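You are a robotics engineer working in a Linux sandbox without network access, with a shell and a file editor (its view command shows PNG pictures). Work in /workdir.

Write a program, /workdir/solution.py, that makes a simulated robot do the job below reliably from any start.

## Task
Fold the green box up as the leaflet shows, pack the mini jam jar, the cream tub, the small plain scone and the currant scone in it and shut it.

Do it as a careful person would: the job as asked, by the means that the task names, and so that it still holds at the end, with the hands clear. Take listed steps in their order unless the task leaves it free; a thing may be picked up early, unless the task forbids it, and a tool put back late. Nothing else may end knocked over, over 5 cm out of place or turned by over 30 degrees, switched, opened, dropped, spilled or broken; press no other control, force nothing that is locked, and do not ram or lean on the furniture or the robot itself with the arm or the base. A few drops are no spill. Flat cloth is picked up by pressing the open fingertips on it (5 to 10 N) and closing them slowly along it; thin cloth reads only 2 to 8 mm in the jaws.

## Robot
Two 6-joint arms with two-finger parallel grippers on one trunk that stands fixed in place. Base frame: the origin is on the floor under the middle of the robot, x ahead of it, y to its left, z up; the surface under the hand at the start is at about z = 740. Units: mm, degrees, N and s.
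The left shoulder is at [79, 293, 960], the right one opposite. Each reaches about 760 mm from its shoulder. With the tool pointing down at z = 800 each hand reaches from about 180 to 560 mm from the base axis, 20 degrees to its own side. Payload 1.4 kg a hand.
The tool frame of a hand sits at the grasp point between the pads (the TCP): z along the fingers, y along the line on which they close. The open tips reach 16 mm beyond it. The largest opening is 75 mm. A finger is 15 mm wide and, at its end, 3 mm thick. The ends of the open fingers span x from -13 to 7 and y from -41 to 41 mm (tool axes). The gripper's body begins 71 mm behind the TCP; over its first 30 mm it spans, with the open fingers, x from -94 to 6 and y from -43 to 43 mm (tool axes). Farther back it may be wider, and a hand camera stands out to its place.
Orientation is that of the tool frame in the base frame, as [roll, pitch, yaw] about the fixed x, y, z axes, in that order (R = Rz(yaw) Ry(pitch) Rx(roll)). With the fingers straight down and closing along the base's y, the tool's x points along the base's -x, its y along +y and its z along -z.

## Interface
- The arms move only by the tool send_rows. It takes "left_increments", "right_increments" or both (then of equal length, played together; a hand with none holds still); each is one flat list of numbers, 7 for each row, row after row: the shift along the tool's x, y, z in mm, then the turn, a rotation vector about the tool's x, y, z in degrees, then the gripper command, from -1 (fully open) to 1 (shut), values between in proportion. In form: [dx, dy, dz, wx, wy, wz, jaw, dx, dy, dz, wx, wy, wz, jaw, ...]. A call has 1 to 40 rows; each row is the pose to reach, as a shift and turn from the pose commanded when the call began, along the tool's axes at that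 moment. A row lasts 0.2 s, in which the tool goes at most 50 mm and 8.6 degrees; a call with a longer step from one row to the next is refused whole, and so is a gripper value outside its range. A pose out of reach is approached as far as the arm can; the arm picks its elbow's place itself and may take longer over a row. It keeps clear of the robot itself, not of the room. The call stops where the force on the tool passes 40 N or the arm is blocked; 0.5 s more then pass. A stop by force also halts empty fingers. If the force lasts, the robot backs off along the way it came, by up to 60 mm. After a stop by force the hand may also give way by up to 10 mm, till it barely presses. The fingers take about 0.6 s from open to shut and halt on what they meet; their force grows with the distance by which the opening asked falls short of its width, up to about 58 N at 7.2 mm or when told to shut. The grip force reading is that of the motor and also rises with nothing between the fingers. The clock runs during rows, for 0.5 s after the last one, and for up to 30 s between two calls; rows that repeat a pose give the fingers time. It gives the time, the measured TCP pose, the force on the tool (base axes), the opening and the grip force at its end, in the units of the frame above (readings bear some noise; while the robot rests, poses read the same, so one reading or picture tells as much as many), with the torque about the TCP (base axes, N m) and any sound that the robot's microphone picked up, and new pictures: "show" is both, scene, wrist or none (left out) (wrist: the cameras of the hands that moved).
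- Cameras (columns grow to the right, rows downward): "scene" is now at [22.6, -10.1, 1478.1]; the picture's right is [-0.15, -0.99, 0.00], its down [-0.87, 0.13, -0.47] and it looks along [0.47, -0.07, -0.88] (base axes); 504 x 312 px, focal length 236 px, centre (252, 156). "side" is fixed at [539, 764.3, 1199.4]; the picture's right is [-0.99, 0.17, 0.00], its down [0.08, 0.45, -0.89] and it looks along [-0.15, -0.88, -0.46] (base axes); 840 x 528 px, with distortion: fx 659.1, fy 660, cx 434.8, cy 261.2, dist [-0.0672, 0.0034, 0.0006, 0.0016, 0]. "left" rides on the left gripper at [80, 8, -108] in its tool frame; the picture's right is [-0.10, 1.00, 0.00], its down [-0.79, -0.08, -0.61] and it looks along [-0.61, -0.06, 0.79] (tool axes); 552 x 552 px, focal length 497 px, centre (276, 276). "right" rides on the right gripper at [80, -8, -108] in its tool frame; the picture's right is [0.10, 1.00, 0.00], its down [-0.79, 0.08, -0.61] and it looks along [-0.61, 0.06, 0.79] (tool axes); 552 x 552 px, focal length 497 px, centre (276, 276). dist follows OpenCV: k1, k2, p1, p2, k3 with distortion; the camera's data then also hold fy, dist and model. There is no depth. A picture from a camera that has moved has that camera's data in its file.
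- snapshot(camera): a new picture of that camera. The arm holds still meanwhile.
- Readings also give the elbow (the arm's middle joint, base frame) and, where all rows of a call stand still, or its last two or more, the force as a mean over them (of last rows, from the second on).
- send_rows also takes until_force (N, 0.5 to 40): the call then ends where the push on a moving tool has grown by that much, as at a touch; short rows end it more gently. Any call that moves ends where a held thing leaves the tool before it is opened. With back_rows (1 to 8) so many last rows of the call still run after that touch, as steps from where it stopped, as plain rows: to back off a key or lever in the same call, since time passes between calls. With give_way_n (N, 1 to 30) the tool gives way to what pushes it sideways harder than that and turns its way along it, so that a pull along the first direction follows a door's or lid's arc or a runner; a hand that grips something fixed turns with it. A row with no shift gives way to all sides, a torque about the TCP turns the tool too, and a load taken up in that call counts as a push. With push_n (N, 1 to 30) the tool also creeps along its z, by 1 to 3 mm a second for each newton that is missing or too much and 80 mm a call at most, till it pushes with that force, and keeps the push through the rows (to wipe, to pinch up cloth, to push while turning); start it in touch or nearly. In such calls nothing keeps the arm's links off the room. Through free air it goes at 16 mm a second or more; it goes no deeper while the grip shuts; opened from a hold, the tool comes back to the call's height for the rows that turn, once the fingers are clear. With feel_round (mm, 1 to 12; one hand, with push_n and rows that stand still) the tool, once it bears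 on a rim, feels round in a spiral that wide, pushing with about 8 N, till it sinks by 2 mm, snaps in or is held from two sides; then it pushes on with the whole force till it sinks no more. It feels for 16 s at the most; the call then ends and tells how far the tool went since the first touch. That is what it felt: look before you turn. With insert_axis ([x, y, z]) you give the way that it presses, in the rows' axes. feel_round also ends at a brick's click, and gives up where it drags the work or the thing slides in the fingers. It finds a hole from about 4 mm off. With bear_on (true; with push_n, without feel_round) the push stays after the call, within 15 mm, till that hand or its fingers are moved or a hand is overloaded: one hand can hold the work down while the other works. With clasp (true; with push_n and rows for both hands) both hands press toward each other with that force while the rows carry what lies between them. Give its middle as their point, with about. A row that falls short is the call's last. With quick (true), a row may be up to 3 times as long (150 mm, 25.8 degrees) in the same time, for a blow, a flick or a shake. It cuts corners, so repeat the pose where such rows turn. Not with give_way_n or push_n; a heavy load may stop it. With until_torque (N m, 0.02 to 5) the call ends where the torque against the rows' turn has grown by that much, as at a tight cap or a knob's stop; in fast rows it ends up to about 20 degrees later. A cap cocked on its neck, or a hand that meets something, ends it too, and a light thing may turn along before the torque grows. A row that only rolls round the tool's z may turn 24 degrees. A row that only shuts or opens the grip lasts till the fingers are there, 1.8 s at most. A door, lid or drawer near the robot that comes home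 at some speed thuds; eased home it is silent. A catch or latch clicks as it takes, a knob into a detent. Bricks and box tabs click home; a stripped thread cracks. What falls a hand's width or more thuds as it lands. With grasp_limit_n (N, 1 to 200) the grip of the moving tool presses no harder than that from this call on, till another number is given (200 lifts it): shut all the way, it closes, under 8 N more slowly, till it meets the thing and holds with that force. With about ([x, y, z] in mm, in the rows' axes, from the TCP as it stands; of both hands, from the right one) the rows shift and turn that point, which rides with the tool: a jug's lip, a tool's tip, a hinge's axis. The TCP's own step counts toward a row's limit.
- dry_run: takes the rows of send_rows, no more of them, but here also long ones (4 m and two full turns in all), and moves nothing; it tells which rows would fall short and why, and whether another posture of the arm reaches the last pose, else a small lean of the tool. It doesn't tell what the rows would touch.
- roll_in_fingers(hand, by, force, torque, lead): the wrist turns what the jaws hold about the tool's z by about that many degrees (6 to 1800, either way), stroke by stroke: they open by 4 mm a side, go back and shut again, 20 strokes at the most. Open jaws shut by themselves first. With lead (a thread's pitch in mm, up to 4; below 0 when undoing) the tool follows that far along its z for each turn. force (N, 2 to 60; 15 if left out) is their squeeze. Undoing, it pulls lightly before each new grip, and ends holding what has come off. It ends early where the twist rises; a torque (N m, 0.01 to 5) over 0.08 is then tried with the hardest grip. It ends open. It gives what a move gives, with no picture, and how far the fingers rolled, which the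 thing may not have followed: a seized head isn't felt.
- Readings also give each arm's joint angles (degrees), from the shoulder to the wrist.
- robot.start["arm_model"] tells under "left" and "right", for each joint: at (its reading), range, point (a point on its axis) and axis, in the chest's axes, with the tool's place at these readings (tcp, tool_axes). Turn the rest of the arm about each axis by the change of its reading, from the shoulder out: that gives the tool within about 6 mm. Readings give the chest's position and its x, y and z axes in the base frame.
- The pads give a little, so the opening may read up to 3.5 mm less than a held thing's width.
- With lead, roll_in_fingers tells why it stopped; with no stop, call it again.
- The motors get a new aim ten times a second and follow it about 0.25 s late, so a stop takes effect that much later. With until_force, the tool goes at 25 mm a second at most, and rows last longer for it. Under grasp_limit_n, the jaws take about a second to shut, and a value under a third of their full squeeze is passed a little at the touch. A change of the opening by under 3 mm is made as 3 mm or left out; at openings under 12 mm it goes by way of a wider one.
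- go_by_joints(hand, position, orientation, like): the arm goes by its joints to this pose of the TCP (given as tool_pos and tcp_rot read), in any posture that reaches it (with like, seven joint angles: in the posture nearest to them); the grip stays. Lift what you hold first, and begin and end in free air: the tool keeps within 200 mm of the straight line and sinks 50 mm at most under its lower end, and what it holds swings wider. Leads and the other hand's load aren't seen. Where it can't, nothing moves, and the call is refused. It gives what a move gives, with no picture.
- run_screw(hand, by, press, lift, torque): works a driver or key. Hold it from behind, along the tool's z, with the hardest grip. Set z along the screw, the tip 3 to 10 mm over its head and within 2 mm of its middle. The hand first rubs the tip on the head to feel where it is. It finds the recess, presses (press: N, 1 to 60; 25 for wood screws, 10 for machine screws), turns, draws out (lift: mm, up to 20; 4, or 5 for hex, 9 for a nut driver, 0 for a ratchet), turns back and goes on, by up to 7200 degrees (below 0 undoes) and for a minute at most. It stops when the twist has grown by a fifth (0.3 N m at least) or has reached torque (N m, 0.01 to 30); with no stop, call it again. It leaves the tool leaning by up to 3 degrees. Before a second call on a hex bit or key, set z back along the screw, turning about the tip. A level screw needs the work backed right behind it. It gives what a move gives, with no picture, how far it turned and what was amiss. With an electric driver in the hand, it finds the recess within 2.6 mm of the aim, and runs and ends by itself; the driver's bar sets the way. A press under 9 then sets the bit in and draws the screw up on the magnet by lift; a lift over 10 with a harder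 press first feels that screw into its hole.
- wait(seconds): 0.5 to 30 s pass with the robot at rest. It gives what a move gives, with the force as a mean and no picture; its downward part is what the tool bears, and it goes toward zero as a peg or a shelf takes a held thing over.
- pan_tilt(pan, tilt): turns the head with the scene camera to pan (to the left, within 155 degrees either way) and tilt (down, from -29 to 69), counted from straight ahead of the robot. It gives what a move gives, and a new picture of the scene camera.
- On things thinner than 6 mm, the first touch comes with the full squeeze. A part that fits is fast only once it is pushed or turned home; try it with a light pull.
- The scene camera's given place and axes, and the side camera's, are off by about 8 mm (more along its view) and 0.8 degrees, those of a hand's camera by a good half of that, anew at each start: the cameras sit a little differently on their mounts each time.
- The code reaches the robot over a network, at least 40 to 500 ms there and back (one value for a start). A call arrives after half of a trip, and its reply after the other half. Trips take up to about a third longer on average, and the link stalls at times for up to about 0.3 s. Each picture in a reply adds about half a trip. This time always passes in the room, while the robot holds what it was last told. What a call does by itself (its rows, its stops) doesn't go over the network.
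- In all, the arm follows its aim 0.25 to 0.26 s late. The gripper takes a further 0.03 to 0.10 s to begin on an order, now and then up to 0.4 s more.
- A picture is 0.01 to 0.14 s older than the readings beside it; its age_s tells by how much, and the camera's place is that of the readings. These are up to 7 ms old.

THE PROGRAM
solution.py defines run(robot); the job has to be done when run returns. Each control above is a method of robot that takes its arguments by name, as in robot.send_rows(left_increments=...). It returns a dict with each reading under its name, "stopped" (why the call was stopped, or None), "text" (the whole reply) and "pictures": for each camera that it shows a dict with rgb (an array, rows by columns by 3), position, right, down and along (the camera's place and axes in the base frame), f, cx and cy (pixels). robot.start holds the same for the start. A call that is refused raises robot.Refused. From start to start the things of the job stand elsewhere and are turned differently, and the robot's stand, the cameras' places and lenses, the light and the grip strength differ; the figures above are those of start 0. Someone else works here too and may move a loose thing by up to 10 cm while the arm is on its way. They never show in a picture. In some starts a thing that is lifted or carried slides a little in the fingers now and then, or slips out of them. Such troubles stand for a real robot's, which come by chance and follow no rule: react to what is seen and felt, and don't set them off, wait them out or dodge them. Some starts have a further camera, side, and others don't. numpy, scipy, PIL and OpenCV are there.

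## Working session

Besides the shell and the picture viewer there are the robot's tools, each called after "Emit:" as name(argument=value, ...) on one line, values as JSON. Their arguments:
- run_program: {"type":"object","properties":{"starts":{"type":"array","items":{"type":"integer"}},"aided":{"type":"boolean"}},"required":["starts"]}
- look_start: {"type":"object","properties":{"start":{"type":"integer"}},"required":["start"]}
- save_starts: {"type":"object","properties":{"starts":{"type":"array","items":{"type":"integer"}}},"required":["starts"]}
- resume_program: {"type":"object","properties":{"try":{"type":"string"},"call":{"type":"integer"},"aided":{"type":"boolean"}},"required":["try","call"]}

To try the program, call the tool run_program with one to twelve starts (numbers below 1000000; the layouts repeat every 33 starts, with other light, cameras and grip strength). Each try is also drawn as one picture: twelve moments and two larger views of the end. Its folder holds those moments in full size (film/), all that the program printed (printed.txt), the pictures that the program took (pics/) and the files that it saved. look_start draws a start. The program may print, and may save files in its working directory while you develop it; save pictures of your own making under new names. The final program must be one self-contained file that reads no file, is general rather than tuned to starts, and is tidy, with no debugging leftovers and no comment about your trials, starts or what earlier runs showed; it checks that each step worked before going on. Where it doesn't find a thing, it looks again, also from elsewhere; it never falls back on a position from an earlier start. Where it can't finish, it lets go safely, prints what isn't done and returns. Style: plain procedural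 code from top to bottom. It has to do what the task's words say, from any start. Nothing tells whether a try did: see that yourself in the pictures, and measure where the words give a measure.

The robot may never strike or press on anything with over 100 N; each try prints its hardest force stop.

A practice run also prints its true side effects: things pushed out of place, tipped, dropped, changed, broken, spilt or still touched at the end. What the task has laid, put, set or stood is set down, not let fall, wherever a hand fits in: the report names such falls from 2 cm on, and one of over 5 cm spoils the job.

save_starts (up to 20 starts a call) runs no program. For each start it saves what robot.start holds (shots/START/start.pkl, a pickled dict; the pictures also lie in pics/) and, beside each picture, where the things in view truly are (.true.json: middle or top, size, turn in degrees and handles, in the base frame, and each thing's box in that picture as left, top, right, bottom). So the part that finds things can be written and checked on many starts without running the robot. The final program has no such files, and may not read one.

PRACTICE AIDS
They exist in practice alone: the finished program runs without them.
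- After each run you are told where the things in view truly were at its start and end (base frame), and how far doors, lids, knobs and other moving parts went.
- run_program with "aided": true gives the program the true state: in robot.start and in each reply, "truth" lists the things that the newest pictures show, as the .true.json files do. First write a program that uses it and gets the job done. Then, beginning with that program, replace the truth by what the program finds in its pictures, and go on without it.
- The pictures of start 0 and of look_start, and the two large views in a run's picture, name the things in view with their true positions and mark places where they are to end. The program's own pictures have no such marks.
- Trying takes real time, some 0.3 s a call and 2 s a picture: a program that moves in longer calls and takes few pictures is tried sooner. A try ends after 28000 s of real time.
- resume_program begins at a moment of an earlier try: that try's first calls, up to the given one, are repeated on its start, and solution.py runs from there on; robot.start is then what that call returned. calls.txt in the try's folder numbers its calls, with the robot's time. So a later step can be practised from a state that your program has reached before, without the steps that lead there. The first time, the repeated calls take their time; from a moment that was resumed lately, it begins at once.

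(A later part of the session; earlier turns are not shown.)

```bash
cd /workdir; cat src/a_base.py src/b_model.py
```

```text
"""Fold the flat mailer box, pack the four cream-tea things in it and shut it.

Lengths are in mm and angles in degrees. The work is done in the table frame: x to the robot's
right, y ahead of it, z up from the table top. The box frame has its origin in the middle of the
box's floor, x toward its right side wall and y toward its lid.
"""
from types import SimpleNamespace

import cv2
import numpy as np
from scipy import ndimage
from scipy.optimize import lsq_linear
from scipy.spatial.transform import Rotation

HANDS = ("left", "right")
SIDE = {"left": -1, "right": 1}
OTHER = {"left": "right", "right": "left"}
TABLE_AXES = np.array([[0.0, -1, 0], [1, 0, 0], [0, 0, 1]])
TABLE_ORIGIN = np.array([0.0, 0, 740])
X, Y, Z = np.eye(3)

S = SimpleNamespace()


class Failed(Exception):
    """A step could not be done."""


def turn(vector):
    """Rotation matrix of a rotation vector."""
    return cv2.Rodrigues(np.radians(np.array(vector, float)))[0]


def turn_vector(matrix):
    return Rotation.from_matrix(matrix).as_rotvec(degrees=True)


def turned(point, angle):
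    """A point of the plane, turned about the origin."""
    return np.asarray(point, float) @ turn(Z * angle)[:2, :2].T


def sin(angle):
    return np.sin(np.radians(angle))


def cos(angle):
    return np.cos(np.radians(angle))


def wrap(angle):
    return (angle + 180) % 360 - 180


# ---------------------------------------------------------------- the blank

CARD = 3.0
WALL_Y, WALL_HIGH, LID_Y, TUCK_Y = 61.5, 65.8, 127.3, 247.5
EAR_X, SIDE_X, TOP_X, INNER_X, EDGE_X, WING_X = 99.6, 103.3, 169.3, 176.0, 237.9, 91.3


def mirrored(outline, x=-1, y=1):
    return [(x * a, y * b) for a, b in reversed(outline)]


def whole(half, x=-1, y=1):
    return half + mirrored(half, x, y)


def make_panels():
    """Name -> parent, a point and the axis of its crease, and its outline on the flat blank."""
    ear = [(EAR_X, 64.2), (151, 64.2), (155.4, 68), (155.4, 110), (128, 123.3), (EAR_X, 125)]
    wing = [(WING_X, 129.5), (105, 133), (117, 140.3), (132, 156), (147.4, 181), (147.4, 221),
            (WING_X, 240)]
    tuck = [(87, TUCK_Y), (87, 288), (84, 297.5), (77, 304.5), (67, 307.8)]
    front = [(0, -117), (7, -119), (10.5, -127), (EAR_X, -127), (EAR_X, -WALL_Y)]
    panels = {
        "floor": (None, (0, WALL_Y), -X, whole([(SIDE_X, -WALL_Y), (SIDE_X, WALL_Y)])),
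        "front": ("floor", (0, -WALL_Y), -X, front + mirrored(front[1:])),
        "back": ("floor", (0, WALL_Y), X, whole([(EAR_X, WALL_Y), (EAR_X, LID_Y)])),
        "lid": ("back", (0, LID_Y), X, whole([(WING_X, LID_Y), (WING_X, TUCK_Y)])),
        "tuck": ("lid", (0, TUCK_Y), X, whole(tuck)),
    }
    for hand, s in SIDE.items():
        for name, parent, x, outline in (
                ("outer", "floor", SIDE_X, whole([(SIDE_X, -62.5), (TOP_X, -62.5)], 1, -1)),
                ("top", hand + " outer", TOP_X, whole([(TOP_X, -59), (INNER_X, -58.7)], 1, -1)),
                ("inner", hand + " top", INNER_X, whole([(INNER_X, -58.7), (EDGE_X, -55.8)], 1, -1)),
                ("front ear", "front", EAR_X, mirrored(ear, 1, -1)),
                ("back ear", "back", EAR_X, ear),
                ("wing", "lid", WING_X, wing)):
            panels[f"{hand} {name}"] = (parent, (s * x, 0), -s * Y,
                                        outline if s > 0 else mirrored(outline))
    return panels


PANELS = make_panels()
NAMES = list(PANELS)
SLOTS = [[(x, y), (x, y + 25.5), (x + 5.5, y + 25.5), (x + 5.5, y)]
         for x in (-98.5, 93) for y in (-45, 19.5)]


def make_blank_map():
    """Picture of the flat blank, 2 pixels a mm, that holds each panel's number plus one."""
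    image = np.zeros((1300, 1300), np.uint8)
    shapes = [(k + 1, PANELS[name][3]) for k, name in enumerate(NAMES)] + [(0, s) for s in SLOTS]
    for value, outline in shapes:
        cv2.fillPoly(image, [np.int32((np.array(outline) + 325) * 16)], value, shift=3)
    return image


BLANK_MAP = make_blank_map()


def panel_at(points):
    """Number of the panel at each point of the flat blank, -1 where there is none."""
    cell = np.clip(np.round((points[..., :2] + 325) * 2), 0, 1299).astype(int)
    return BLANK_MAP[cell[..., 1], cell[..., 0]].astype(int) - 1


def make_edges():
    """Points along all panels' edges: panel, place, outward normal, and whether the edge is cut."""
    shapes = [(k, PANELS[name][3]) for k, name in enumerate(NAMES)] + [(0, s) for s in SLOTS]
    rows = []
    for k, outline in shapes:
        corners = np.array(outline, float)
        for a, b in zip(corners, np.roll(corners, -1, 0)):
            length = np.linalg.norm(b - a)
            count = int(length / 4.5)
            normal = np.array([b[1] - a[1], a[0] - b[0]]) / length
            rows += [(k, *(a + (b - a) * (i + 0.5) / count), 0, *normal, 0) for i in range(count)]
    rows = np.array(rows)
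    rows = rows[(abs(rows[:, 1]) < EDGE_X - 0.5) | (abs(abs(rows[:, 2]) - 32) > 12)]
    cut = panel_at(rows[:, 1:4] + rows[:, 4:7]) < 0
    return rows[:, 0].astype(int), rows[:, 1:4], rows[:, 4:7], cut


EDGE_PANEL, EDGE_POINT, EDGE_NORMAL, EDGE_CUT = make_edges()

# The estimate is one vector: each arm's errors, the head camera's, the box's place, its creases.
# The floor's "crease" is its tilt against the table: the blank can rock back on its lid.
ARM = {"left": 0, "right": 32}
HEAD = slice(64, 70)
BOX = slice(70, 73)
CREASE = {name: 73 + k for k, name in enumerate(NAMES)}
SIZE = 73 + len(NAMES)


def panel_frames(x):
    """Rotation and shift that take each panel's middle plane from the flat blank to the table."""
    frames = {None: (turn(Z * x[BOX][2]), np.array([*x[BOX][:2], CARD / 2]))}
    for name in NAMES:
        parent, point, axis, _ = PANELS[name]
        point = np.array([*point, 0.0])
        rotation, shift = frames[parent]
        fold = turn(axis * x[CREASE[name]])
        frames[name] = (rotation @ fold, shift + rotation @ (point - fold @ point))
    return np.array([frames[name][0] for name in NAMES]), np.array([frames[name][1] for name in NAMES])


def carries(name, child):
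    """Whether folding the crease of one panel moves the other."""
    return child is not None and (name == child or carries(name, PANELS[child][0]))


CARRIED = {name: np.array([carries(name, child) for child in NAMES]) for name in CREASE}


def crease(name):
    return S.x[CREASE[name]]


def expect(index, value=None, spread=0.0, afresh=False):
    """Tell the estimate that some of its entries may have changed."""
    index = np.atleast_1d(np.arange(SIZE)[index])
    if afresh:
        S.cov[index] = 0
        S.cov[:, index] = 0
    if value is not None:
        S.x[index] = value
    S.cov[index, index] += np.square(spread)


def expect_crease(name, angle, spread):
    expect(CREASE[name], angle, spread, afresh=True)


# ---------------------------------------------------------------- the arms

JOINTS = [0, 1, 3, 4, 5, 6]
STIFFNESS = np.array([80, 80, 80, 10, 10, 10]) * 1000.0
FRICTION_LAG = np.array([0.27, 0.7, 0.57, 0.42, 0.47, 0.42])
SERVO_BIAS = np.array([0, 0, -0.2, 0.05, 0, 0])
BACKLASH = np.array([0.17, 0.05, 0.03, 0.07, 0.04, 0.06])
# Spread of an arm's errors: joint zeros, the six links, the stand's tilt, the camera's mount.
ARM_SPREAD = np.r_[0.8, 0.8, 0.8, 2.2, 1.8, 3, [6] * 3, [2] * 15, 0.4, 0.4, 3.5, 2, 5, [0.3] * 3]
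STRAIGHTEST_ELBOW = 22
PLATFORM_Y, PLATFORM_HIGH = 160, 125
FINGERS_DOWN = np.array([[0.0, -1, 0], [-1, 0, 0], [0, 0, -1]])


def read_pose(hand):
    place = TABLE_AXES @ (np.array(S.reply[hand + "_tool_pos"]) - TABLE_ORIGIN)
    axes = Rotation.from_euler("xyz", S.reply[hand + "_tcp_rot"], degrees=True).as_matrix()
    return place, TABLE_AXES @ axes


def make_arm(hand):
    model = S.reply["arm_model"][hand]
    chest = np.array(S.reply["chest position"]) - TABLE_ORIGIN
    axes = np.array(model["axis"])[JOINTS] @ TABLE_AXES.T
    points = (np.r_[np.array(model["point"])[JOINTS], [model["tcp"]]] + chest) @ TABLE_AXES.T
    limits = np.array(model["range"])[JOINTS]
    limits[2, 0] = STRAIGHTEST_ELBOW
    return SimpleNamespace(
        zero=np.array(model["at"])[JOINTS], limits=limits,
        axes=axes / np.linalg.norm(axes, axis=1)[:, None], links=np.diff(points, axis=0, prepend=0),
        tool=Rotation.from_matrix(TABLE_AXES @ np.array(model["tool_axes"]).T).as_matrix(),
        way=np.zeros(6), mount=None, mounted=False)


def chain(hand, joints, errors=np.zeros(32)):
    """The tool's place and axes at these joint angles, and each joint's point, axis and frame."""
    arm = S.arm[hand]
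    frame, place = turn([*errors[24:26], 0]), arm.links[0] + errors[6:9]
    points, axes, frames = [], [], []
    for i in range(6):
        points.append(place)
        axes.append(frame @ arm.axes[i])
        frame = frame @ turn(arm.axes[i] * (joints[i] + errors[i] - arm.zero[i]))
        frames.append(frame)
        place = place + frame @ (arm.links[i + 1] + (errors[9 + 3 * i:12 + 3 * i] if i < 5 else 0))
    return place, frame @ arm.tool, np.array(points), np.array(axes), frames


def arm_errors(hand, x=None):
    return (S.x if x is None else x)[ARM[hand]:ARM[hand] + 32]


def joint_margin(hand, joints):
    limits = S.arm[hand].limits
    return min((joints - limits[:, 0]).min(), (limits[:, 1] - joints).min())


def solve_joints(hand, place, axes, joints, errors=np.zeros(32)):
    """Joint angles for a tool pose, and how far the nearest one is from its limit."""
    for _ in range(40):
        got_place, got_axes, points, joint_axes, _ = chain(hand, joints, errors)
        miss = np.r_[place - got_place, 3.5 * turn_vector(axes @ got_axes.T)]
        if abs(miss).max() < 0.1:
            return joints, joint_margin(hand, joints)
        slope = np.r_[np.radians(np.cross(joint_axes, got_place - points)).T, 3.5 * joint_axes.T]
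        step = np.linalg.solve(slope.T @ slope + 0.005 * np.eye(6), slope.T @ miss)
        joints = joints + step * min(1, 20 / abs(step).max())
    return joints, -99.0


def read_joints(hand):
    rough = np.array(S.reply[hand + "_joint angles"])[JOINTS]
    return solve_joints(hand, *read_pose(hand), rough)[0]


def link_angles(hand):
    return read_joints(hand) - BACKLASH * S.arm[hand].way


def true_pose(hand):
    return chain(hand, link_angles(hand), arm_errors(hand))[:2]


def body_spheres(hand, joints, gap):
    """The gripper, its camera, the wrist and the forearm as rows of centre and radius."""
    place, axes, points, _, _ = chain(hand, joints, arm_errors(hand))
    rods = [((-43, 0, -95), (-43, 0, -175), 31), ((-10, 0, -112), (70, 0, -112), 10),
            ((87, 0, -112), (87, 0, -112), 24)]
    for s in (-1, 1):
        y = s * gap / 2
        rods += [((2, y + s * 2, 11), (0, y + s * 5, -12), 6),
                 ((-4, y + s * 9, -26), (-4, y + s * 12, -50), 12),
                 ((-12, y + s * 4, -2), (-42, y + s * 8, -33), 7),
                 ((-28, y + s * 11, -45), (-84, y + s * 11, -58), 12),
                 ((-10, s * 22, -72), (-80, s * 22, -72), 20)]
    rods = [(place + axes @ a, place + axes @ b, r) for a, b, r in rods]
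    wrist = place + axes @ (-43, 0, -168)
    housing = wrist + (points[4] - wrist) * 72 / np.linalg.norm(points[4] - wrist)
    rods += [(wrist, housing, 32), (housing, points[3], 34), (points[3], points[2], 36),
             (points[2], points[1], 36)]
    return np.array([(*c, r) for a, b, r in rods
                     for c in np.linspace(a, b, int(np.linalg.norm(b - a) / r) + 2)])


def platform_room(spheres):
    """How far a hand and its forearm are from the platform that the robot stands on."""
    beyond = np.maximum(spheres[:-7, 1:3] - (PLATFORM_Y, PLATFORM_HIGH), 0)
    return (np.linalg.norm(beyond, axis=1) - spheres[:-7, 3]).min()
```

```bash
cd /workdir; cat src/c_move.py
```

```text
# ---------------------------------------------------------------- moving

def pose(x, y, z, yaw=0, lean=(0, 0), gap=0, finger=0, push=(0, 0, 0), bear=0):
    """A hand's pose. At yaw 0 its camera is toward the robot and its jaws close along x; lean tips
    its body toward x and y. The place is that of the middle between the fingertips, or with finger
    1 or -1 that of the inner edge of the fingertip that is on the right or left at yaw 0.
    push is the force in N with which that point is to bear on what it meets there, or with bear the
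    point that lies so far up the fingers."""
    return np.array([x, y, z, yaw, *lean, gap, finger, *push, bear], float)


def pose_of(point, axes, gap=0, finger=0, push=(0, 0, 0), bear=0):
    """The pose with the tool's axes as given."""
    up = -axes[:, 2]
    lean = up[:2] * np.degrees(np.arccos(min(up[2], 1))) / max(np.linalg.norm(up[:2]), 1e-9)
    level = turn([lean[1], -lean[0], 0]) @ axes
    yaw = np.degrees(np.arctan2(level[0, 0], -level[1, 0]))
    return pose(*point, yaw, lean, gap, finger, push, bear)


def changed(p, shift=(0, 0, 0), z=None, gap=None, push=(0, 0, 0)):
    p = p.copy()
    p[:3] += shift
    p[8:11] = push
    p[2], p[6] = p[2] if z is None else z, p[6] if gap is None else gap
    return p


def on_box(p):
    """A pose given in the box frame, in the table frame."""
    x, y, yaw = S.x[BOX]
    return np.r_[turned(p[:2], yaw) + (x, y), p[2], p[3] + yaw, turned(p[4:6], yaw), p[6:8],
                 turned(p[8:10], yaw), p[10:]]


def to_box(point):
    return np.r_[turned(point[:2] - S.x[BOX][:2], -S.x[BOX][2]), point[2:3]]


def tip_offset(p):
    return np.array([2, -p[7] * p[6] / 2, 16])


def tool_pose(p):
    axes = turn([-p[5], p[4], 0]) @ turn(Z * p[3]) @ FINGERS_DOWN
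    return p[:3] - axes @ tip_offset(p), axes


def tip(hand):
    """Where the point of the hand that its last pose named has truly got to."""
    place, axes = true_pose(hand)
    return place + axes @ tip_offset(S.arm[hand].goal)


def joints_for(hand, p, near=None):
    if near is None:
        out = p[:2] - S.arm[hand].links[0][:2]
        heading = -SIDE[hand] * np.degrees(np.arctan2(out[0], out[1]))
        near = np.array([heading, 30, 90, 60, 90, 0.0])
        near[5] = heading - SIDE[hand] * p[3]
    return solve_joints(hand, *tool_pose(p), near, arm_errors(hand))


def nearest_joints(hand, p, near):
    """Joint angles for a pose. Where their limits do not allow it, the tool's turn gives way."""
    joints, margin = joints_for(hand, p, near)
    if margin > 3:
        return joints
    low, high = S.arm[hand].limits.T + [[3], [-3]]
    joints, axes = np.clip(near, low, high), tool_pose(p)[1]
    for _ in range(30):
        place, got_axes, points, joint_axes, _ = chain(hand, joints, arm_errors(hand))
        place = place + got_axes @ tip_offset(p)
        miss = np.r_[p[:3] - place, 0.3 * turn_vector(axes @ got_axes.T), np.zeros(6)]
        slope = np.r_[np.radians(np.cross(joint_axes, place - points)).T, 0.3 * joint_axes.T, 0.1 * np.eye(6)]
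        step = lsq_linear(slope, miss, (np.maximum(low - joints, -10), np.minimum(high - joints, 10)), "bvls").x
        joints = joints + step
        if abs(step).max() < 0.03:
            break
    note_bend(hand, p, miss)  #DEV
    if np.linalg.norm(miss[:3]) > 6:
        raise Failed(f"the {hand} hand does not reach {p[:3].round()}")
    return joints


def reaches(hand, *poses, margin=4):
    return all(joints_for(hand, p)[1] > margin for p in poses)


def call(name, **arguments):
    reply = getattr(S.robot, name)(**arguments)
    S.calls += 1  #DEV
    note_truth(reply)  #DEV
    if "left_tool_pos" in reply:
        S.reply = reply
    return reply


def jump(hand, p):
    """Go by the joints through free air. This also fixes the pose that later rows start from."""
    arm = S.arm[hand]
    joints = joints_for(hand, p)[0]
    place, axes = chain(hand, joints)[:2]
    angles = Rotation.from_matrix(TABLE_AXES.T @ axes).as_euler("xyz", degrees=True)
    call("go_by_joints", hand=hand, position=(TABLE_AXES.T @ place + TABLE_ORIGIN).tolist(),
         orientation=angles.tolist(), like=np.insert(joints, 2, 0).tolist())
    arm.way = np.sign(joints - arm.joints)
    arm.command, arm.joints, arm.goal = (place, axes), joints, changed(p, gap=arm.goal[6])


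def plan_rows(hand, poses, step, spin):
    """Rows along straight lines through the poses, led so as to make up for the joints' friction.
    Fast ones slow down at the end, or the soft arm would swing."""
    arm = S.arm[hand]
    here, joints, way, rows = arm.goal, arm.joints, arm.way, []
    for number, there in enumerate(poses, 1):
        (a, a_axes), (b, b_axes) = tool_pose(here), tool_pose(there)
        swing = np.linalg.norm(turn_vector(b_axes @ a_axes.T))
        length = np.linalg.norm(b - a) + 2.5 * np.linalg.norm(there[8:11] - here[8:11])
        count = int(max(length / step, max(swing, abs(there[3] - here[3])) / spin)) + 1
        slowing = number == len(poses) and length > 30 and step > 19
        for share in 1 - np.linspace(1, 0, count * (1 + slowing) + 1)[1:] ** (1 + slowing):
            p = here + (there - here) * share
            solved = nearest_joints(hand, p, joints)
            points, axes = chain(hand, solved, arm_errors(hand))[2:4]
            levers = p[:3] - p[11] * tool_pose(p)[1][:, 2] - points
            solved = solved + np.degrees(np.cross(axes, levers) @ p[8:11] / STIFFNESS)
            solved = np.clip(solved, arm.limits[:, 0] + 1.5, arm.limits[:, 1] - 1.5)
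            way, joints = np.clip(way + (solved - joints) / 0.1, -1, 1), solved
            command = chain(hand, joints + SERVO_BIAS + (FRICTION_LAG + BACKLASH) * way)[:2]
            last = rows[-1][0] if rows else arm.command
            shift, swing = command[0] - last[0], turn_vector(command[1] @ last[1].T)
            parts = int(max(np.linalg.norm(shift) / 49, np.linalg.norm(swing) / 8.5)) + 1
            rows += [((last[0] + shift * i / parts, turn(swing * i / parts) @ last[1]), p, joints, way)
                     for i in range(1, parts + 1)]
        here = there
        note_room(hand, there)  #DEV
    return rows


def move_both(paths, step=30, spin=6, **options):
    """Play a path for each named hand. Returns False where the robot ended the call early."""
    plans = {hand: plan_rows(hand, poses, step, spin) for hand, poses in paths.items()}
    total = max(map(len, plans.values()))
    for first in range(0, total, 40):
        arguments, last = {}, min(first + 40, total)
        for hand, rows in plans.items():
            arm, numbers = S.arm[hand], []
            place, axes = arm.command
            for k in range(first, last):
                arm.command, arm.goal, arm.joints, arm.way = rows[min(k, len(rows) - 1)]
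                numbers += [*(arm.command[0] - place) @ axes, *turn_vector(axes.T @ arm.command[1]),
                            np.clip(1 - arm.goal[6] / 37.5, -1, 1)]
            arguments[hand + "_increments"] = [float(n) for n in numbers]
        reply = call("send_rows", **arguments, **options)
        if reply["stopped"] or "short" in reply["text"]:
            log("STOP", reply["stopped"], [l for l in reply["text"].split("\n") if "short" in l])  #DEV
            for hand in plans:
                take_stock(hand)
            return False
    note_move(plans)  #DEV
    return True


def move(hand, *poses, **options):
    return move_both({hand: poses}, **options)


def give(hand):
    """The matrix of how many mm the point of the hand yields for each newton."""
    points, axes = chain(hand, S.arm[hand].joints)[2:4]
    levers = np.cross(axes, here(hand)[:3] - points)
    return levers.T @ (levers / STIFFNESS[:, None])


def steer(hand, poses, most=4):
    """Go through poses against a load, adding to their push what it takes to get there."""
    extra = np.zeros(3)
    for p in poses:
        for _ in range(3):
            move(hand, changed(p, push=p[8:11] + extra), step=8)
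            lag = p[:3] - tip(hand)
            state(hand, (p[8:11].round(1), extra.round(1))); peek("", hand)  #DEV
            extra = np.clip(extra + 0.6 * np.linalg.solve(give(hand) + np.eye(3), lag), -most, most)
            if np.linalg.norm(lag) < 4.5:
                break
    return np.linalg.norm(lag)


def sweep(hand, pose_at, angle, end, force, rise=0.05, most=9, stride=13):
    """Push a panel round from one angle to another. The arm is soft, so it is told both the place
    and the push, which grows by the rise for each degree and by what the hand still lags.
    Returns the last push."""
    for _ in range(int((end - angle) / stride) + 6):
        goal = min(angle + stride, end)
        p, way = pose_at(goal), (pose_at(goal + 0.5) - pose_at(goal - 0.5))[:3]
        pace = np.linalg.norm(way)
        way, force = way / pace, min(force + rise * (goal - angle), most)
        if not move(hand, changed(p, push=p[8:11] + way * force), step=14):
            break
        lag = (p[:3] - tip(hand)) @ way
        log("sweep", round(goal), "lag", round(lag, 1), "force", round(force, 1), to_box(tip(hand)))  #DEV
        angle = goal - lag / pace
        if angle > end - 3 or (goal, force) == (end, most):
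            break
        force = np.clip(force + 0.7 * lag / (way @ give(hand) @ way), 0, most)
    return force


def take_stock(hand):
    """Take the pose that the arm reads for the one it was last told."""
    arm = S.arm[hand]
    place, axes = true_pose(hand)
    arm.goal = pose_of(place + axes @ tip_offset(arm.goal), axes, *arm.goal[6:8])
    arm.command, arm.joints = read_pose(hand), read_joints(hand)


def here(hand):
    return S.arm[hand].goal.copy()


def set_up(robot):
    S.robot, S.reply = robot, robot.start
    S.calls = 0  #DEV
    S.x = np.zeros(SIZE)
    S.cov = np.diag(np.r_[ARM_SPREAD, ARM_SPREAD, [8] * 3, [0.8] * 3, np.zeros(SIZE - 70)] ** 2)
    S.arm = {hand: make_arm(hand) for hand in HANDS}
    S.things, S.packed, S.held = {}, [], None
    for hand, arm in S.arm.items():
        arm.goal = pose(0, 0, 0, gap=75)
        take_stock(hand)
        place, axes = read_pose(hand)
        eye, view = given_camera(S.reply["pictures"][hand])
        arm.mount = ((eye - place) @ axes, axes.T @ view)
```

```bash
cd /workdir; cat src/d_see.py src/e_find.py
```

```text
# ---------------------------------------------------------------- seeing the box

def given_camera(picture):
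    view = Rotation.from_matrix(np.array([picture[k] for k in ("right", "down", "along")]).T)
    return TABLE_AXES @ (np.array(picture["position"]) - TABLE_ORIGIN), TABLE_AXES @ view.as_matrix()


def project(shot, points):
    local = (points - shot.eye) @ shot.view
    return local[..., :2] / np.maximum(local[..., 2:], 1) * shot.f + shot.centre


def rays(shot, pixels):
    flat = (np.asarray(pixels, float) - shot.centre) / shot.f
    return np.concatenate([flat, np.ones_like(flat[..., :1])], -1) @ shot.view.T


def sample(image, pixels, outside=0.0):
    return ndimage.map_coordinates(image, [pixels[..., 1] - 0.5, pixels[..., 0] - 0.5], np.float32,
                                   order=1, cval=outside)


def aim_camera(shot):
    """Set a picture's camera by the estimate, and how its place and turn depend on the estimate."""
    slope = np.zeros((6, SIZE))
    if shot.camera == "scene":
        shot.eye, shot.view = shot.given[0] + S.x[HEAD][:3], turn(S.x[HEAD][3:]) @ shot.given[1]
        slope[:, HEAD] = np.eye(6)
    else:
        errors, (offset, view) = arm_errors(shot.camera), S.arm[shot.camera].mount
        place, axes, points, joint_axes, frames = chain(shot.camera, shot.joints, errors)
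        shot.eye, shot.view = place + axes @ (offset + errors[26:29]), axes @ turn(errors[29:]) @ view
        turns = np.r_[joint_axes, [X, Y]]
        shifts = np.radians(np.cross(turns, shot.eye - np.r_[points, points[:1], points[:1]]))
        own = slope[:, ARM[shot.camera]:ARM[shot.camera] + 32]
        own[:, [0, 1, 2, 3, 4, 5, 24, 25]] = np.c_[shifts, turns].T
        own[:3, 6:24] = np.hstack([np.eye(3), *frames[:5]])
        own[:3, 26:29] = own[3:, 29:] = axes
    shot.slope = slope


def cover(shot, mask, spheres):
    depths = (spheres[:, :3] - shot.eye) @ shot.view[:, 2]
    for centre, radius, depth in zip(project(shot, spheres[:, :3]), spheres[:, 3], depths):
        if depth > radius and abs(centre).max() < 3000:
            stretch = np.sqrt(1 + np.sum(((centre - shot.centre) / shot.f) ** 2))
            cv2.circle(mask, np.int32(centre).tolist(), int(radius * shot.f / depth * stretch), 1, -1)


def robot_mask(shot):
    """Where the robot's own parts hide the table in a picture."""
    mask = np.zeros(shot.rgb.shape[:2], np.uint8)
    for hand in HANDS:
        gap = S.reply[hand + "_finger_gap"]
        if hand != shot.camera:
            cover(shot, mask, body_spheres(hand, link_angles(hand), gap) + (0, 0, 0, 6))
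            continue
        place, axes = true_pose(hand)
        parts = [[(8, y, z) for y in (-47, 47) for z in (-64, -80)] + [(-94, -47, -64), (-94, 47, -64)]]
        for s in (-1, 1):
            parts.append([(x, s * (gap / 2 + y), z) for x, thick, z in
                          ((8, 3, 16), (-5, 3, 16), (8, 25, -50), (8, 25, -66), (-94, 25, -50))
                          for y in (0, thick)])
        for part in parts:
            hull = cv2.convexHull(np.int32(project(shot, place + np.array(part) @ axes.T)))
            cv2.fillConvexPoly(mask, hull, 1)
            cv2.polylines(mask, [hull], True, 1, 14 if S.arm[hand].mounted else 50)
    return mask


def steady_picture(camera):
    for _ in range(6):
        picture = call("snapshot", camera=camera)["pictures"][camera]
        if camera == "scene":
            break
        place, axes = read_pose(camera)
        if np.linalg.norm(place + axes @ S.arm[camera].mount[0] - given_camera(picture)[0]) < 1.8:
            break
        log("unsteady", np.linalg.norm(place + axes @ S.arm[camera].mount[0] - given_camera(picture)[0]))  #DEV
        call("wait", seconds=0.8)
    return picture


def take(camera, picture=None):
    """A new picture with its camera, its greenness and what hides parts of it."""
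    picture = picture or steady_picture(camera)
    shot = SimpleNamespace(camera=camera, rgb=np.asarray(picture["rgb"]), f=picture["f"],
                           centre=np.array([picture["cx"], picture["cy"]]), given=given_camera(picture),
                           joints=None if camera == "scene" else link_angles(camera))
    aim_camera(shot)
    smooth = cv2.GaussianBlur(shot.rgb.astype(np.float32), (0, 0), 0.7) + 4
    red, green, blue = smooth.transpose(2, 0, 1)
    shot.smooth = smooth
    shot.green = np.log(green / np.maximum(red, 0.9 * blue))
    shot.contrast = (green - red) / cv2.GaussianBlur(green, (0, 0), 8)
    shot.hidden = robot_mask(shot)
    return shot


def cast(eye, directions, frames):
    """How many lengths of each direction it is from the eye to each panel's nearer face."""
    rotations, shifts = frames
    starts = np.einsum("ki,kij->kj", eye - shifts, rotations)[:, None]
    ways = directions @ rotations
    reach = (np.sign(starts[..., 2]) * CARD / 2 - starts[..., 2]) / (ways[..., 2] + 1e-9)
    hit = panel_at(starts + ways * reach[..., None]) == np.arange(len(NAMES))[:, None]
    return np.where(hit & (reach > 0), reach, np.inf)


def visible_edges(shot, frames):
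    """The edge points that should show as a border of green: panels, points, pixels, normals."""
    rotations, shifts = frames[0][EDGE_PANEL], frames[1][EDGE_PANEL]
    middle = np.einsum("nij,nj->ni", rotations, EDGE_POINT) + shifts
    outward = np.einsum("nij,nj->ni", rotations, EDGE_NORMAL)
    face = rotations[:, :, 2] * np.sign(np.sum((shot.eye - middle) * rotations[:, :, 2], 1))[:, None]
    points = middle + face * CARD / 2
    pixels = project(shot, points)
    along = project(shot, points + np.cross(face, outward)) - pixels
    normals = along[:, ::-1] * (1, -1) / (np.linalg.norm(along, axis=1)[:, None] + 1e-9)
    spread = np.sum((project(shot, points + outward) - pixels) * normals, 1)
    normals *= np.sign(spread)[:, None]
    cut_width = np.sum((project(shot, points - face * CARD) - pixels) * normals, 1)
    depth = (points - shot.eye) @ shot.view[:, 2]
    keep = (depth > 30) & (abs(spread) * depth > 0.15 * shot.f) & (sample(shot.hidden, pixels, 1) == 0)
    keep = np.flatnonzero(keep)
    open_view = cast(shot.eye, rays(shot, pixels[keep]), frames).min(0) > depth[keep] - 5
    beyond = cast(shot.eye, rays(shot, pixels[keep] + 1.5 * normals[keep]), frames).min(0)
    keep = keep[open_view & (np.isinf(beyond) | (EDGE_CUT[keep] & (cut_width[keep] > 2.5)))]
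    return EDGE_PANEL[keep], points[keep], pixels[keep], normals[keep]


def edge_slopes(shot, x, frames, panels, points, pixels, normals):
    """How far each edge point moves along its normal with the camera, the box and each crease."""
    depth = (points - shot.eye) @ shot.view[:, 2]
    pull = np.c_[normals, -np.sum(normals * (pixels - shot.centre), 1) / shot.f]
    pull = (pull * (shot.f / depth)[:, None]) @ shot.view.T
    columns = [-pull, -np.radians(np.cross(points - shot.eye, pull)), pull[:, :2],
               np.radians(np.cross(points - (*x[BOX][:2], 0), pull))[:, 2:]]
    for k, name in enumerate(NAMES):
        _, point, axis, _ = PANELS[name]
        arm = points - (frames[0][k] @ (*point, 0) + frames[1][k])
        columns.append(np.radians(np.cross(arm, pull) @ (frames[0][k] @ axis)) * CARRIED[name][panels])
    return np.column_stack(columns)


def find_borders(shot, pixels, normals, ranges):
    """How far along its normal from each pixel green ends; nan where it does not within range."""
    steps = np.arange(-int(ranges.max()) - 5, int(ranges.max()) + 6)
    line = pixels[:, None] + normals[:, None] * steps[:, None]
    green, contrast = sample(shot.green, line, np.nan), sample(shot.contrast, line, np.nan)
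    inside = 2 if shot.camera == "scene" else 3
    fits = (green[:, 5 - inside:-5 - inside] > 0.13) & (np.minimum(green[:, 7:-3], green[:, 9:-1]) < 0.11)
    fits &= (sample(shot.hidden, line, 1)[:, 5:-5] == 0) & (abs(steps[5:-5]) <= ranges[:, None])
    drop = np.nan_to_num(contrast[:, 4:-6] - contrast[:, 6:-4])
    best = (drop * fits * (1 - 0.4 * abs(steps[5:-5]) / ranges[:, None])).argmax(1)
    best, rows = np.clip(best, 1, drop.shape[1] - 2), np.arange(len(pixels))
    before, peak, after = (drop[rows, best + k] for k in (-1, 0, 1))
    fine = np.clip((before - after) / np.minimum(2 * (before - 2 * peak + after), -1e-6), -0.5, 0.5)
    return np.where(fits[rows, best] & (peak > 0.04), steps[5:-5][best] + fine, np.nan)


def fit_box(shot, least=0.55):
    """Correct the whole estimate by the box's edges in a picture. Returns for each panel how many
    of its edge points were met and how many should show, or None where the picture does not fit."""
    link = np.r_[shot.slope, np.eye(SIZE)[BOX.start:]]
    jitter = np.zeros(len(link))
    jitter[:6] = [0.2] * 3 + [0.03] * 3 if shot.camera == "scene" else [0.6] * 3 + [0.15] * 3
    prior = link @ S.cov @ link.T + np.diag(jitter ** 2)
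    eye, view, change, unit = shot.eye, shot.view, np.zeros(len(link)), np.eye(len(link))
    for share in (2.5, 2, 1.5, 1, 0.7, 0.45, 0.3, 0.15, 0.07, 0, 0):
        x = np.r_[S.x[:BOX.start], S.x[BOX.start:] + change[6:]]
        shot.eye, shot.view = eye + change[:3], turn(change[3:6]) @ view
        frames = panel_frames(x)
        panels, points, pixels, normals = visible_edges(shot, frames)
        if len(panels) < 15:
            break
        slopes = edge_slopes(shot, x, frames, panels, points, pixels, normals)
        ranges = np.minimum(share * np.sqrt(np.sum(slopes @ prior * slopes, 1)), 40 * share) + 4
        offsets = find_borders(shot, pixels, normals, ranges)
        found = np.isfinite(offsets)
        slopes, ranges, target = slopes[found], ranges[found], offsets[found] + slopes[found] @ change
        for _ in range(4):
            miss = target - slopes @ change
            weights = 1 / (1 + (4 * miss / ranges) ** 2) / (ranges / 2.5) ** 2
            information = slopes.T @ (slopes * weights[:, None])
            pull = np.linalg.solve(unit + information @ prior, slopes.T @ (weights * target))
            change = prior @ pull
    met = abs(offsets) < 2.5 if len(panels) >= 15 else np.zeros(0, bool)
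    show_fit(shot, pixels, met, change, prior)  #DEV
    if met.sum() < max(15, least * len(met)):
        aim_camera(shot)
        return None
    gain = S.cov @ link.T
    S.x = S.x + gain @ pull
    S.cov = S.cov - gain @ np.linalg.solve(unit + information @ prior, information) @ gain.T
    S.cov = (S.cov + S.cov.T) / 2
    return {name: (met[panels == k].sum(), (panels == k).sum()) for k, name in enumerate(NAMES)}


def fit_fingertips(shot):
    """Find where a hand's camera sits from its open fingertips, seen against the green card."""
    hand, half = shot.camera, S.reply[shot.camera + "_finger_gap"] / 2 + 1.2
    offset, view = S.arm[hand].mount
    corners = np.array([(7.5, -half, 16), (7.5, half, 16)])

    def seen(errors):
        local = (corners - offset - errors[:3]) @ turn(errors[3:]) @ view
        return local[:, :2] / local[:, 2:] * shot.f + shot.centre

    index = np.arange(26, 32) + ARM[hand]
    found = []
    for column, row in seen(S.x[index]).astype(int):
        window = shot.green[row - 50:row + 60, column - 45:column + 45]
        level = (np.percentile(window, 80) + np.percentile(window[-20:], 15)) / 2
        labels = ndimage.label(ndimage.binary_opening(window < level, np.ones((3, 3))))[0]
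        finger = labels == np.bincount(labels[-1], minlength=2)[1:].argmax() + 1
        rows, columns = np.nonzero(finger)
        if len(rows) < 200 or rows.min() < 5 or finger[rows.min() + 8].sum() > 22:
            return False
        found.append((column - 44.5 + columns[rows < rows.min() + 4].mean(), row - 50 + rows.min()))
    for _ in range(2):
        slope = np.array([(seen(S.x[index] + e) - seen(S.x[index])).ravel() for e in np.eye(6)]).T
        gain = S.cov[:, index] @ slope.T
        gain = gain @ np.linalg.inv(slope @ gain[index] + 1.5 * np.eye(4))
        S.x = S.x + gain @ (found - seen(S.x[index])).ravel()
        S.cov = S.cov - gain @ slope @ S.cov[index]
    log("fingertips", hand, np.ravel(found), (found - seen(S.x[index])).ravel(), S.x[index])  #DEV
    S.arm[hand].mounted = True
    return True


# ---------------------------------------------------------------- seeing the table

# Radius and height of each kind of thing, the height of its coloured top, and the grip for it.
KINDS = {"jar": (21.5, 42, 38, 20), "tub": (26, 35, 33, 10), "scone": (24.5, 36, 30, 4)}
THINGS = {"jar": "jar", "tub": "tub", "first scone": "scone", "second scone": "scone"}
CELL = 4.0
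TABLE = np.stack(np.meshgrid(np.arange(-700, 700, CELL), np.arange(100, 900, CELL)), -1)


def disc(radius, cell):
    steps = np.arange(-int(radius / cell) - 1, int(radius / cell) + 2) * cell
    return np.clip((radius - np.hypot(*np.meshgrid(steps, steps))) / cell + 0.5, 0, 1).astype(np.float32)


def summed(image, kernel):
    return cv2.filter2D(np.float32(image), -1, kernel, borderType=cv2.BORDER_CONSTANT)


def plan_view(shot, places, z):
    """A picture laid out at a height: its red and its yellow beyond the wood's, and what shows."""
    pixels = project(shot, np.dstack([places, np.full(places.shape[:2], z)]))
    blur = 2 / (places[0, 1, 0] - places[0, 0, 0])
    red, green, blue = (cv2.GaussianBlur(sample(shot.smooth[..., k], pixels, 100), (0, 0), blur)
                        for k in range(3))
    red, yellow, seen = np.log(red / green), np.log(green / blue), sample(shot.hidden, pixels, 1) == 0
    wood = seen & (red > 0.08) & (red < 0.42) & (yellow > 0.28)
    tint = (np.median(red[wood]), np.median(yellow[wood])) if wood.mean() > 0.1 else (0.25, 0.5)
    view = SimpleNamespace(red=red - tint[0], yellow=yellow - tint[1], seen=seen)
    view.wood = seen & (abs(view.red + 0.04) < 0.11) & (abs(view.yellow) < 0.15)
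    view.card = seen & (sample(shot.green, pixels) > 0.13) & (view.yellow > -0.5)
    return view


def thing_scores(shot, kind, places):
    """How well the top of a thing of this kind fits at each place, up to 1."""
    radius, _, top, _ = KINDS[kind]
    cell = places[0, 1, 0] - places[0, 0, 0]
    view = plan_view(shot, places, top)
    if kind == "tub":
        match = np.clip((-view.red - view.yellow - 0.85) / 0.15, 0, 1)
    elif kind == "jar":
        match = np.clip((view.red - view.yellow - 0.2) / 0.15, 0, 1) * (view.red > -0.06)
    else:
        plain = view.wood & (view.red > -0.06)
        around = summed(view.red * plain, disc(80, cell)) / (summed(plain, disc(80, cell)) + 1)
        match = np.clip((view.red - around - 0.01) / 0.06, 0, 1) * (view.yellow > -0.13) * (view.red < 0.3)
        radius -= 3
    match = match * view.seen
    clutter = view.seen & ~view.wood & (summed(view.card, disc(7, cell)) < 0.5)

    def share(image, inner, outer, least):
        parts = [summed(a, disc(outer, cell)) - (summed(a, disc(inner, cell)) if inner else 0)
                 for a in (image, view.seen)]
        return parts[0] / np.maximum(parts[1], least * np.pi * (outer ** 2 - inner ** 2) / cell ** 2)

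    return (share(match, 0, radius, 0.7) - share(match, radius + 3, radius + 16, 0.5)
            - 0.8 * share(clutter, radius + 22, radius + 50, 0.5))


def spot_things(shot, kind, places, count, least):
    """The best places for so many things of a kind."""
    scores, found = thing_scores(shot, kind, places), []
    while len(found) < count and scores.max() > least:
        best = places[np.unravel_index(scores.argmax(), scores.shape)]
        away = np.linalg.norm(places - best, axis=2)
        weights = np.maximum(scores - 0.85 * scores.max(), 0) * (away < 15)
        found.append(np.tensordot(weights, places) / weights.sum())
        scores[away < 42] = 0
    return found


def find_blank(shot):
    """The place and turn at which the flat blank covers the picture's green best, and how well."""
    view = plan_view(shot, TABLE, CARD)
    green = np.where(view.card, 1.0, -1.0 * view.seen)
    steps = np.arange(-81, 82) * CELL
    square, best = np.stack(np.meshgrid(steps, steps), -1), (0, None)
    for yaw in range(-180, 180, 3):
        shape = np.float32(panel_at(turned(square, -yaw)) >= 0)
        scores = summed(green, shape) / shape.sum()
        if scores.max() > best[0]:
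            best = (scores.max(), (*TABLE[np.unravel_index(scores.argmax(), scores.shape)], yaw))
    return best


def on_blank(places, box, margin):
    """Which cells of the table's map lie within a margin of the flat blank."""
    inside = panel_at(turned(places - box[:2], -box[2])) >= 0
    return ndimage.distance_transform_edt(~inside) * CELL < margin


def map_room(shot):
    """Map how far each place is from the table's edges and from whatever else stands on it."""
    view = plan_view(shot, TABLE, 0)
    free = view.wood | on_blank(TABLE, S.x[BOX], 16)
    for place in S.things.values():
        shadow = shot.eye[:2] + (place - shot.eye[:2]) * shot.eye[2] / (shot.eye[2] - 20)
        free |= np.linalg.norm(TABLE - shadow, axis=2) < 52
    taken = ndimage.binary_opening(~free, np.ones((2, 2)))
    taken = ndimage.binary_closing(np.pad(taken, 9, "edge"), disc(28, CELL) > 0.5)[9:-9, 9:-9]
    S.floor_room = ndimage.distance_transform_edt(~taken) * CELL
    front = int(np.percentile(np.argmax(~taken[:, 100:250], axis=0), 70))
    S.table_front = TABLE[front, 0, 1]
    S.table_end = TABLE[0, -1, 0] - CELL * np.median(np.argmax(~taken[front + 8:front + 70, ::-1], axis=1))
    taken[:front + 8] = False
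    S.air_room = ndimage.distance_transform_edt(~(taken & ~ndimage.binary_dilation(~view.seen))) * CELL


def room(distances, places):
    cells = (np.asarray(places)[..., :2] - TABLE[0, 0]) / CELL
    return ndimage.map_coordinates(distances, [cells[..., 1:], cells[..., :1]], order=1, mode="nearest")[..., 0]
```

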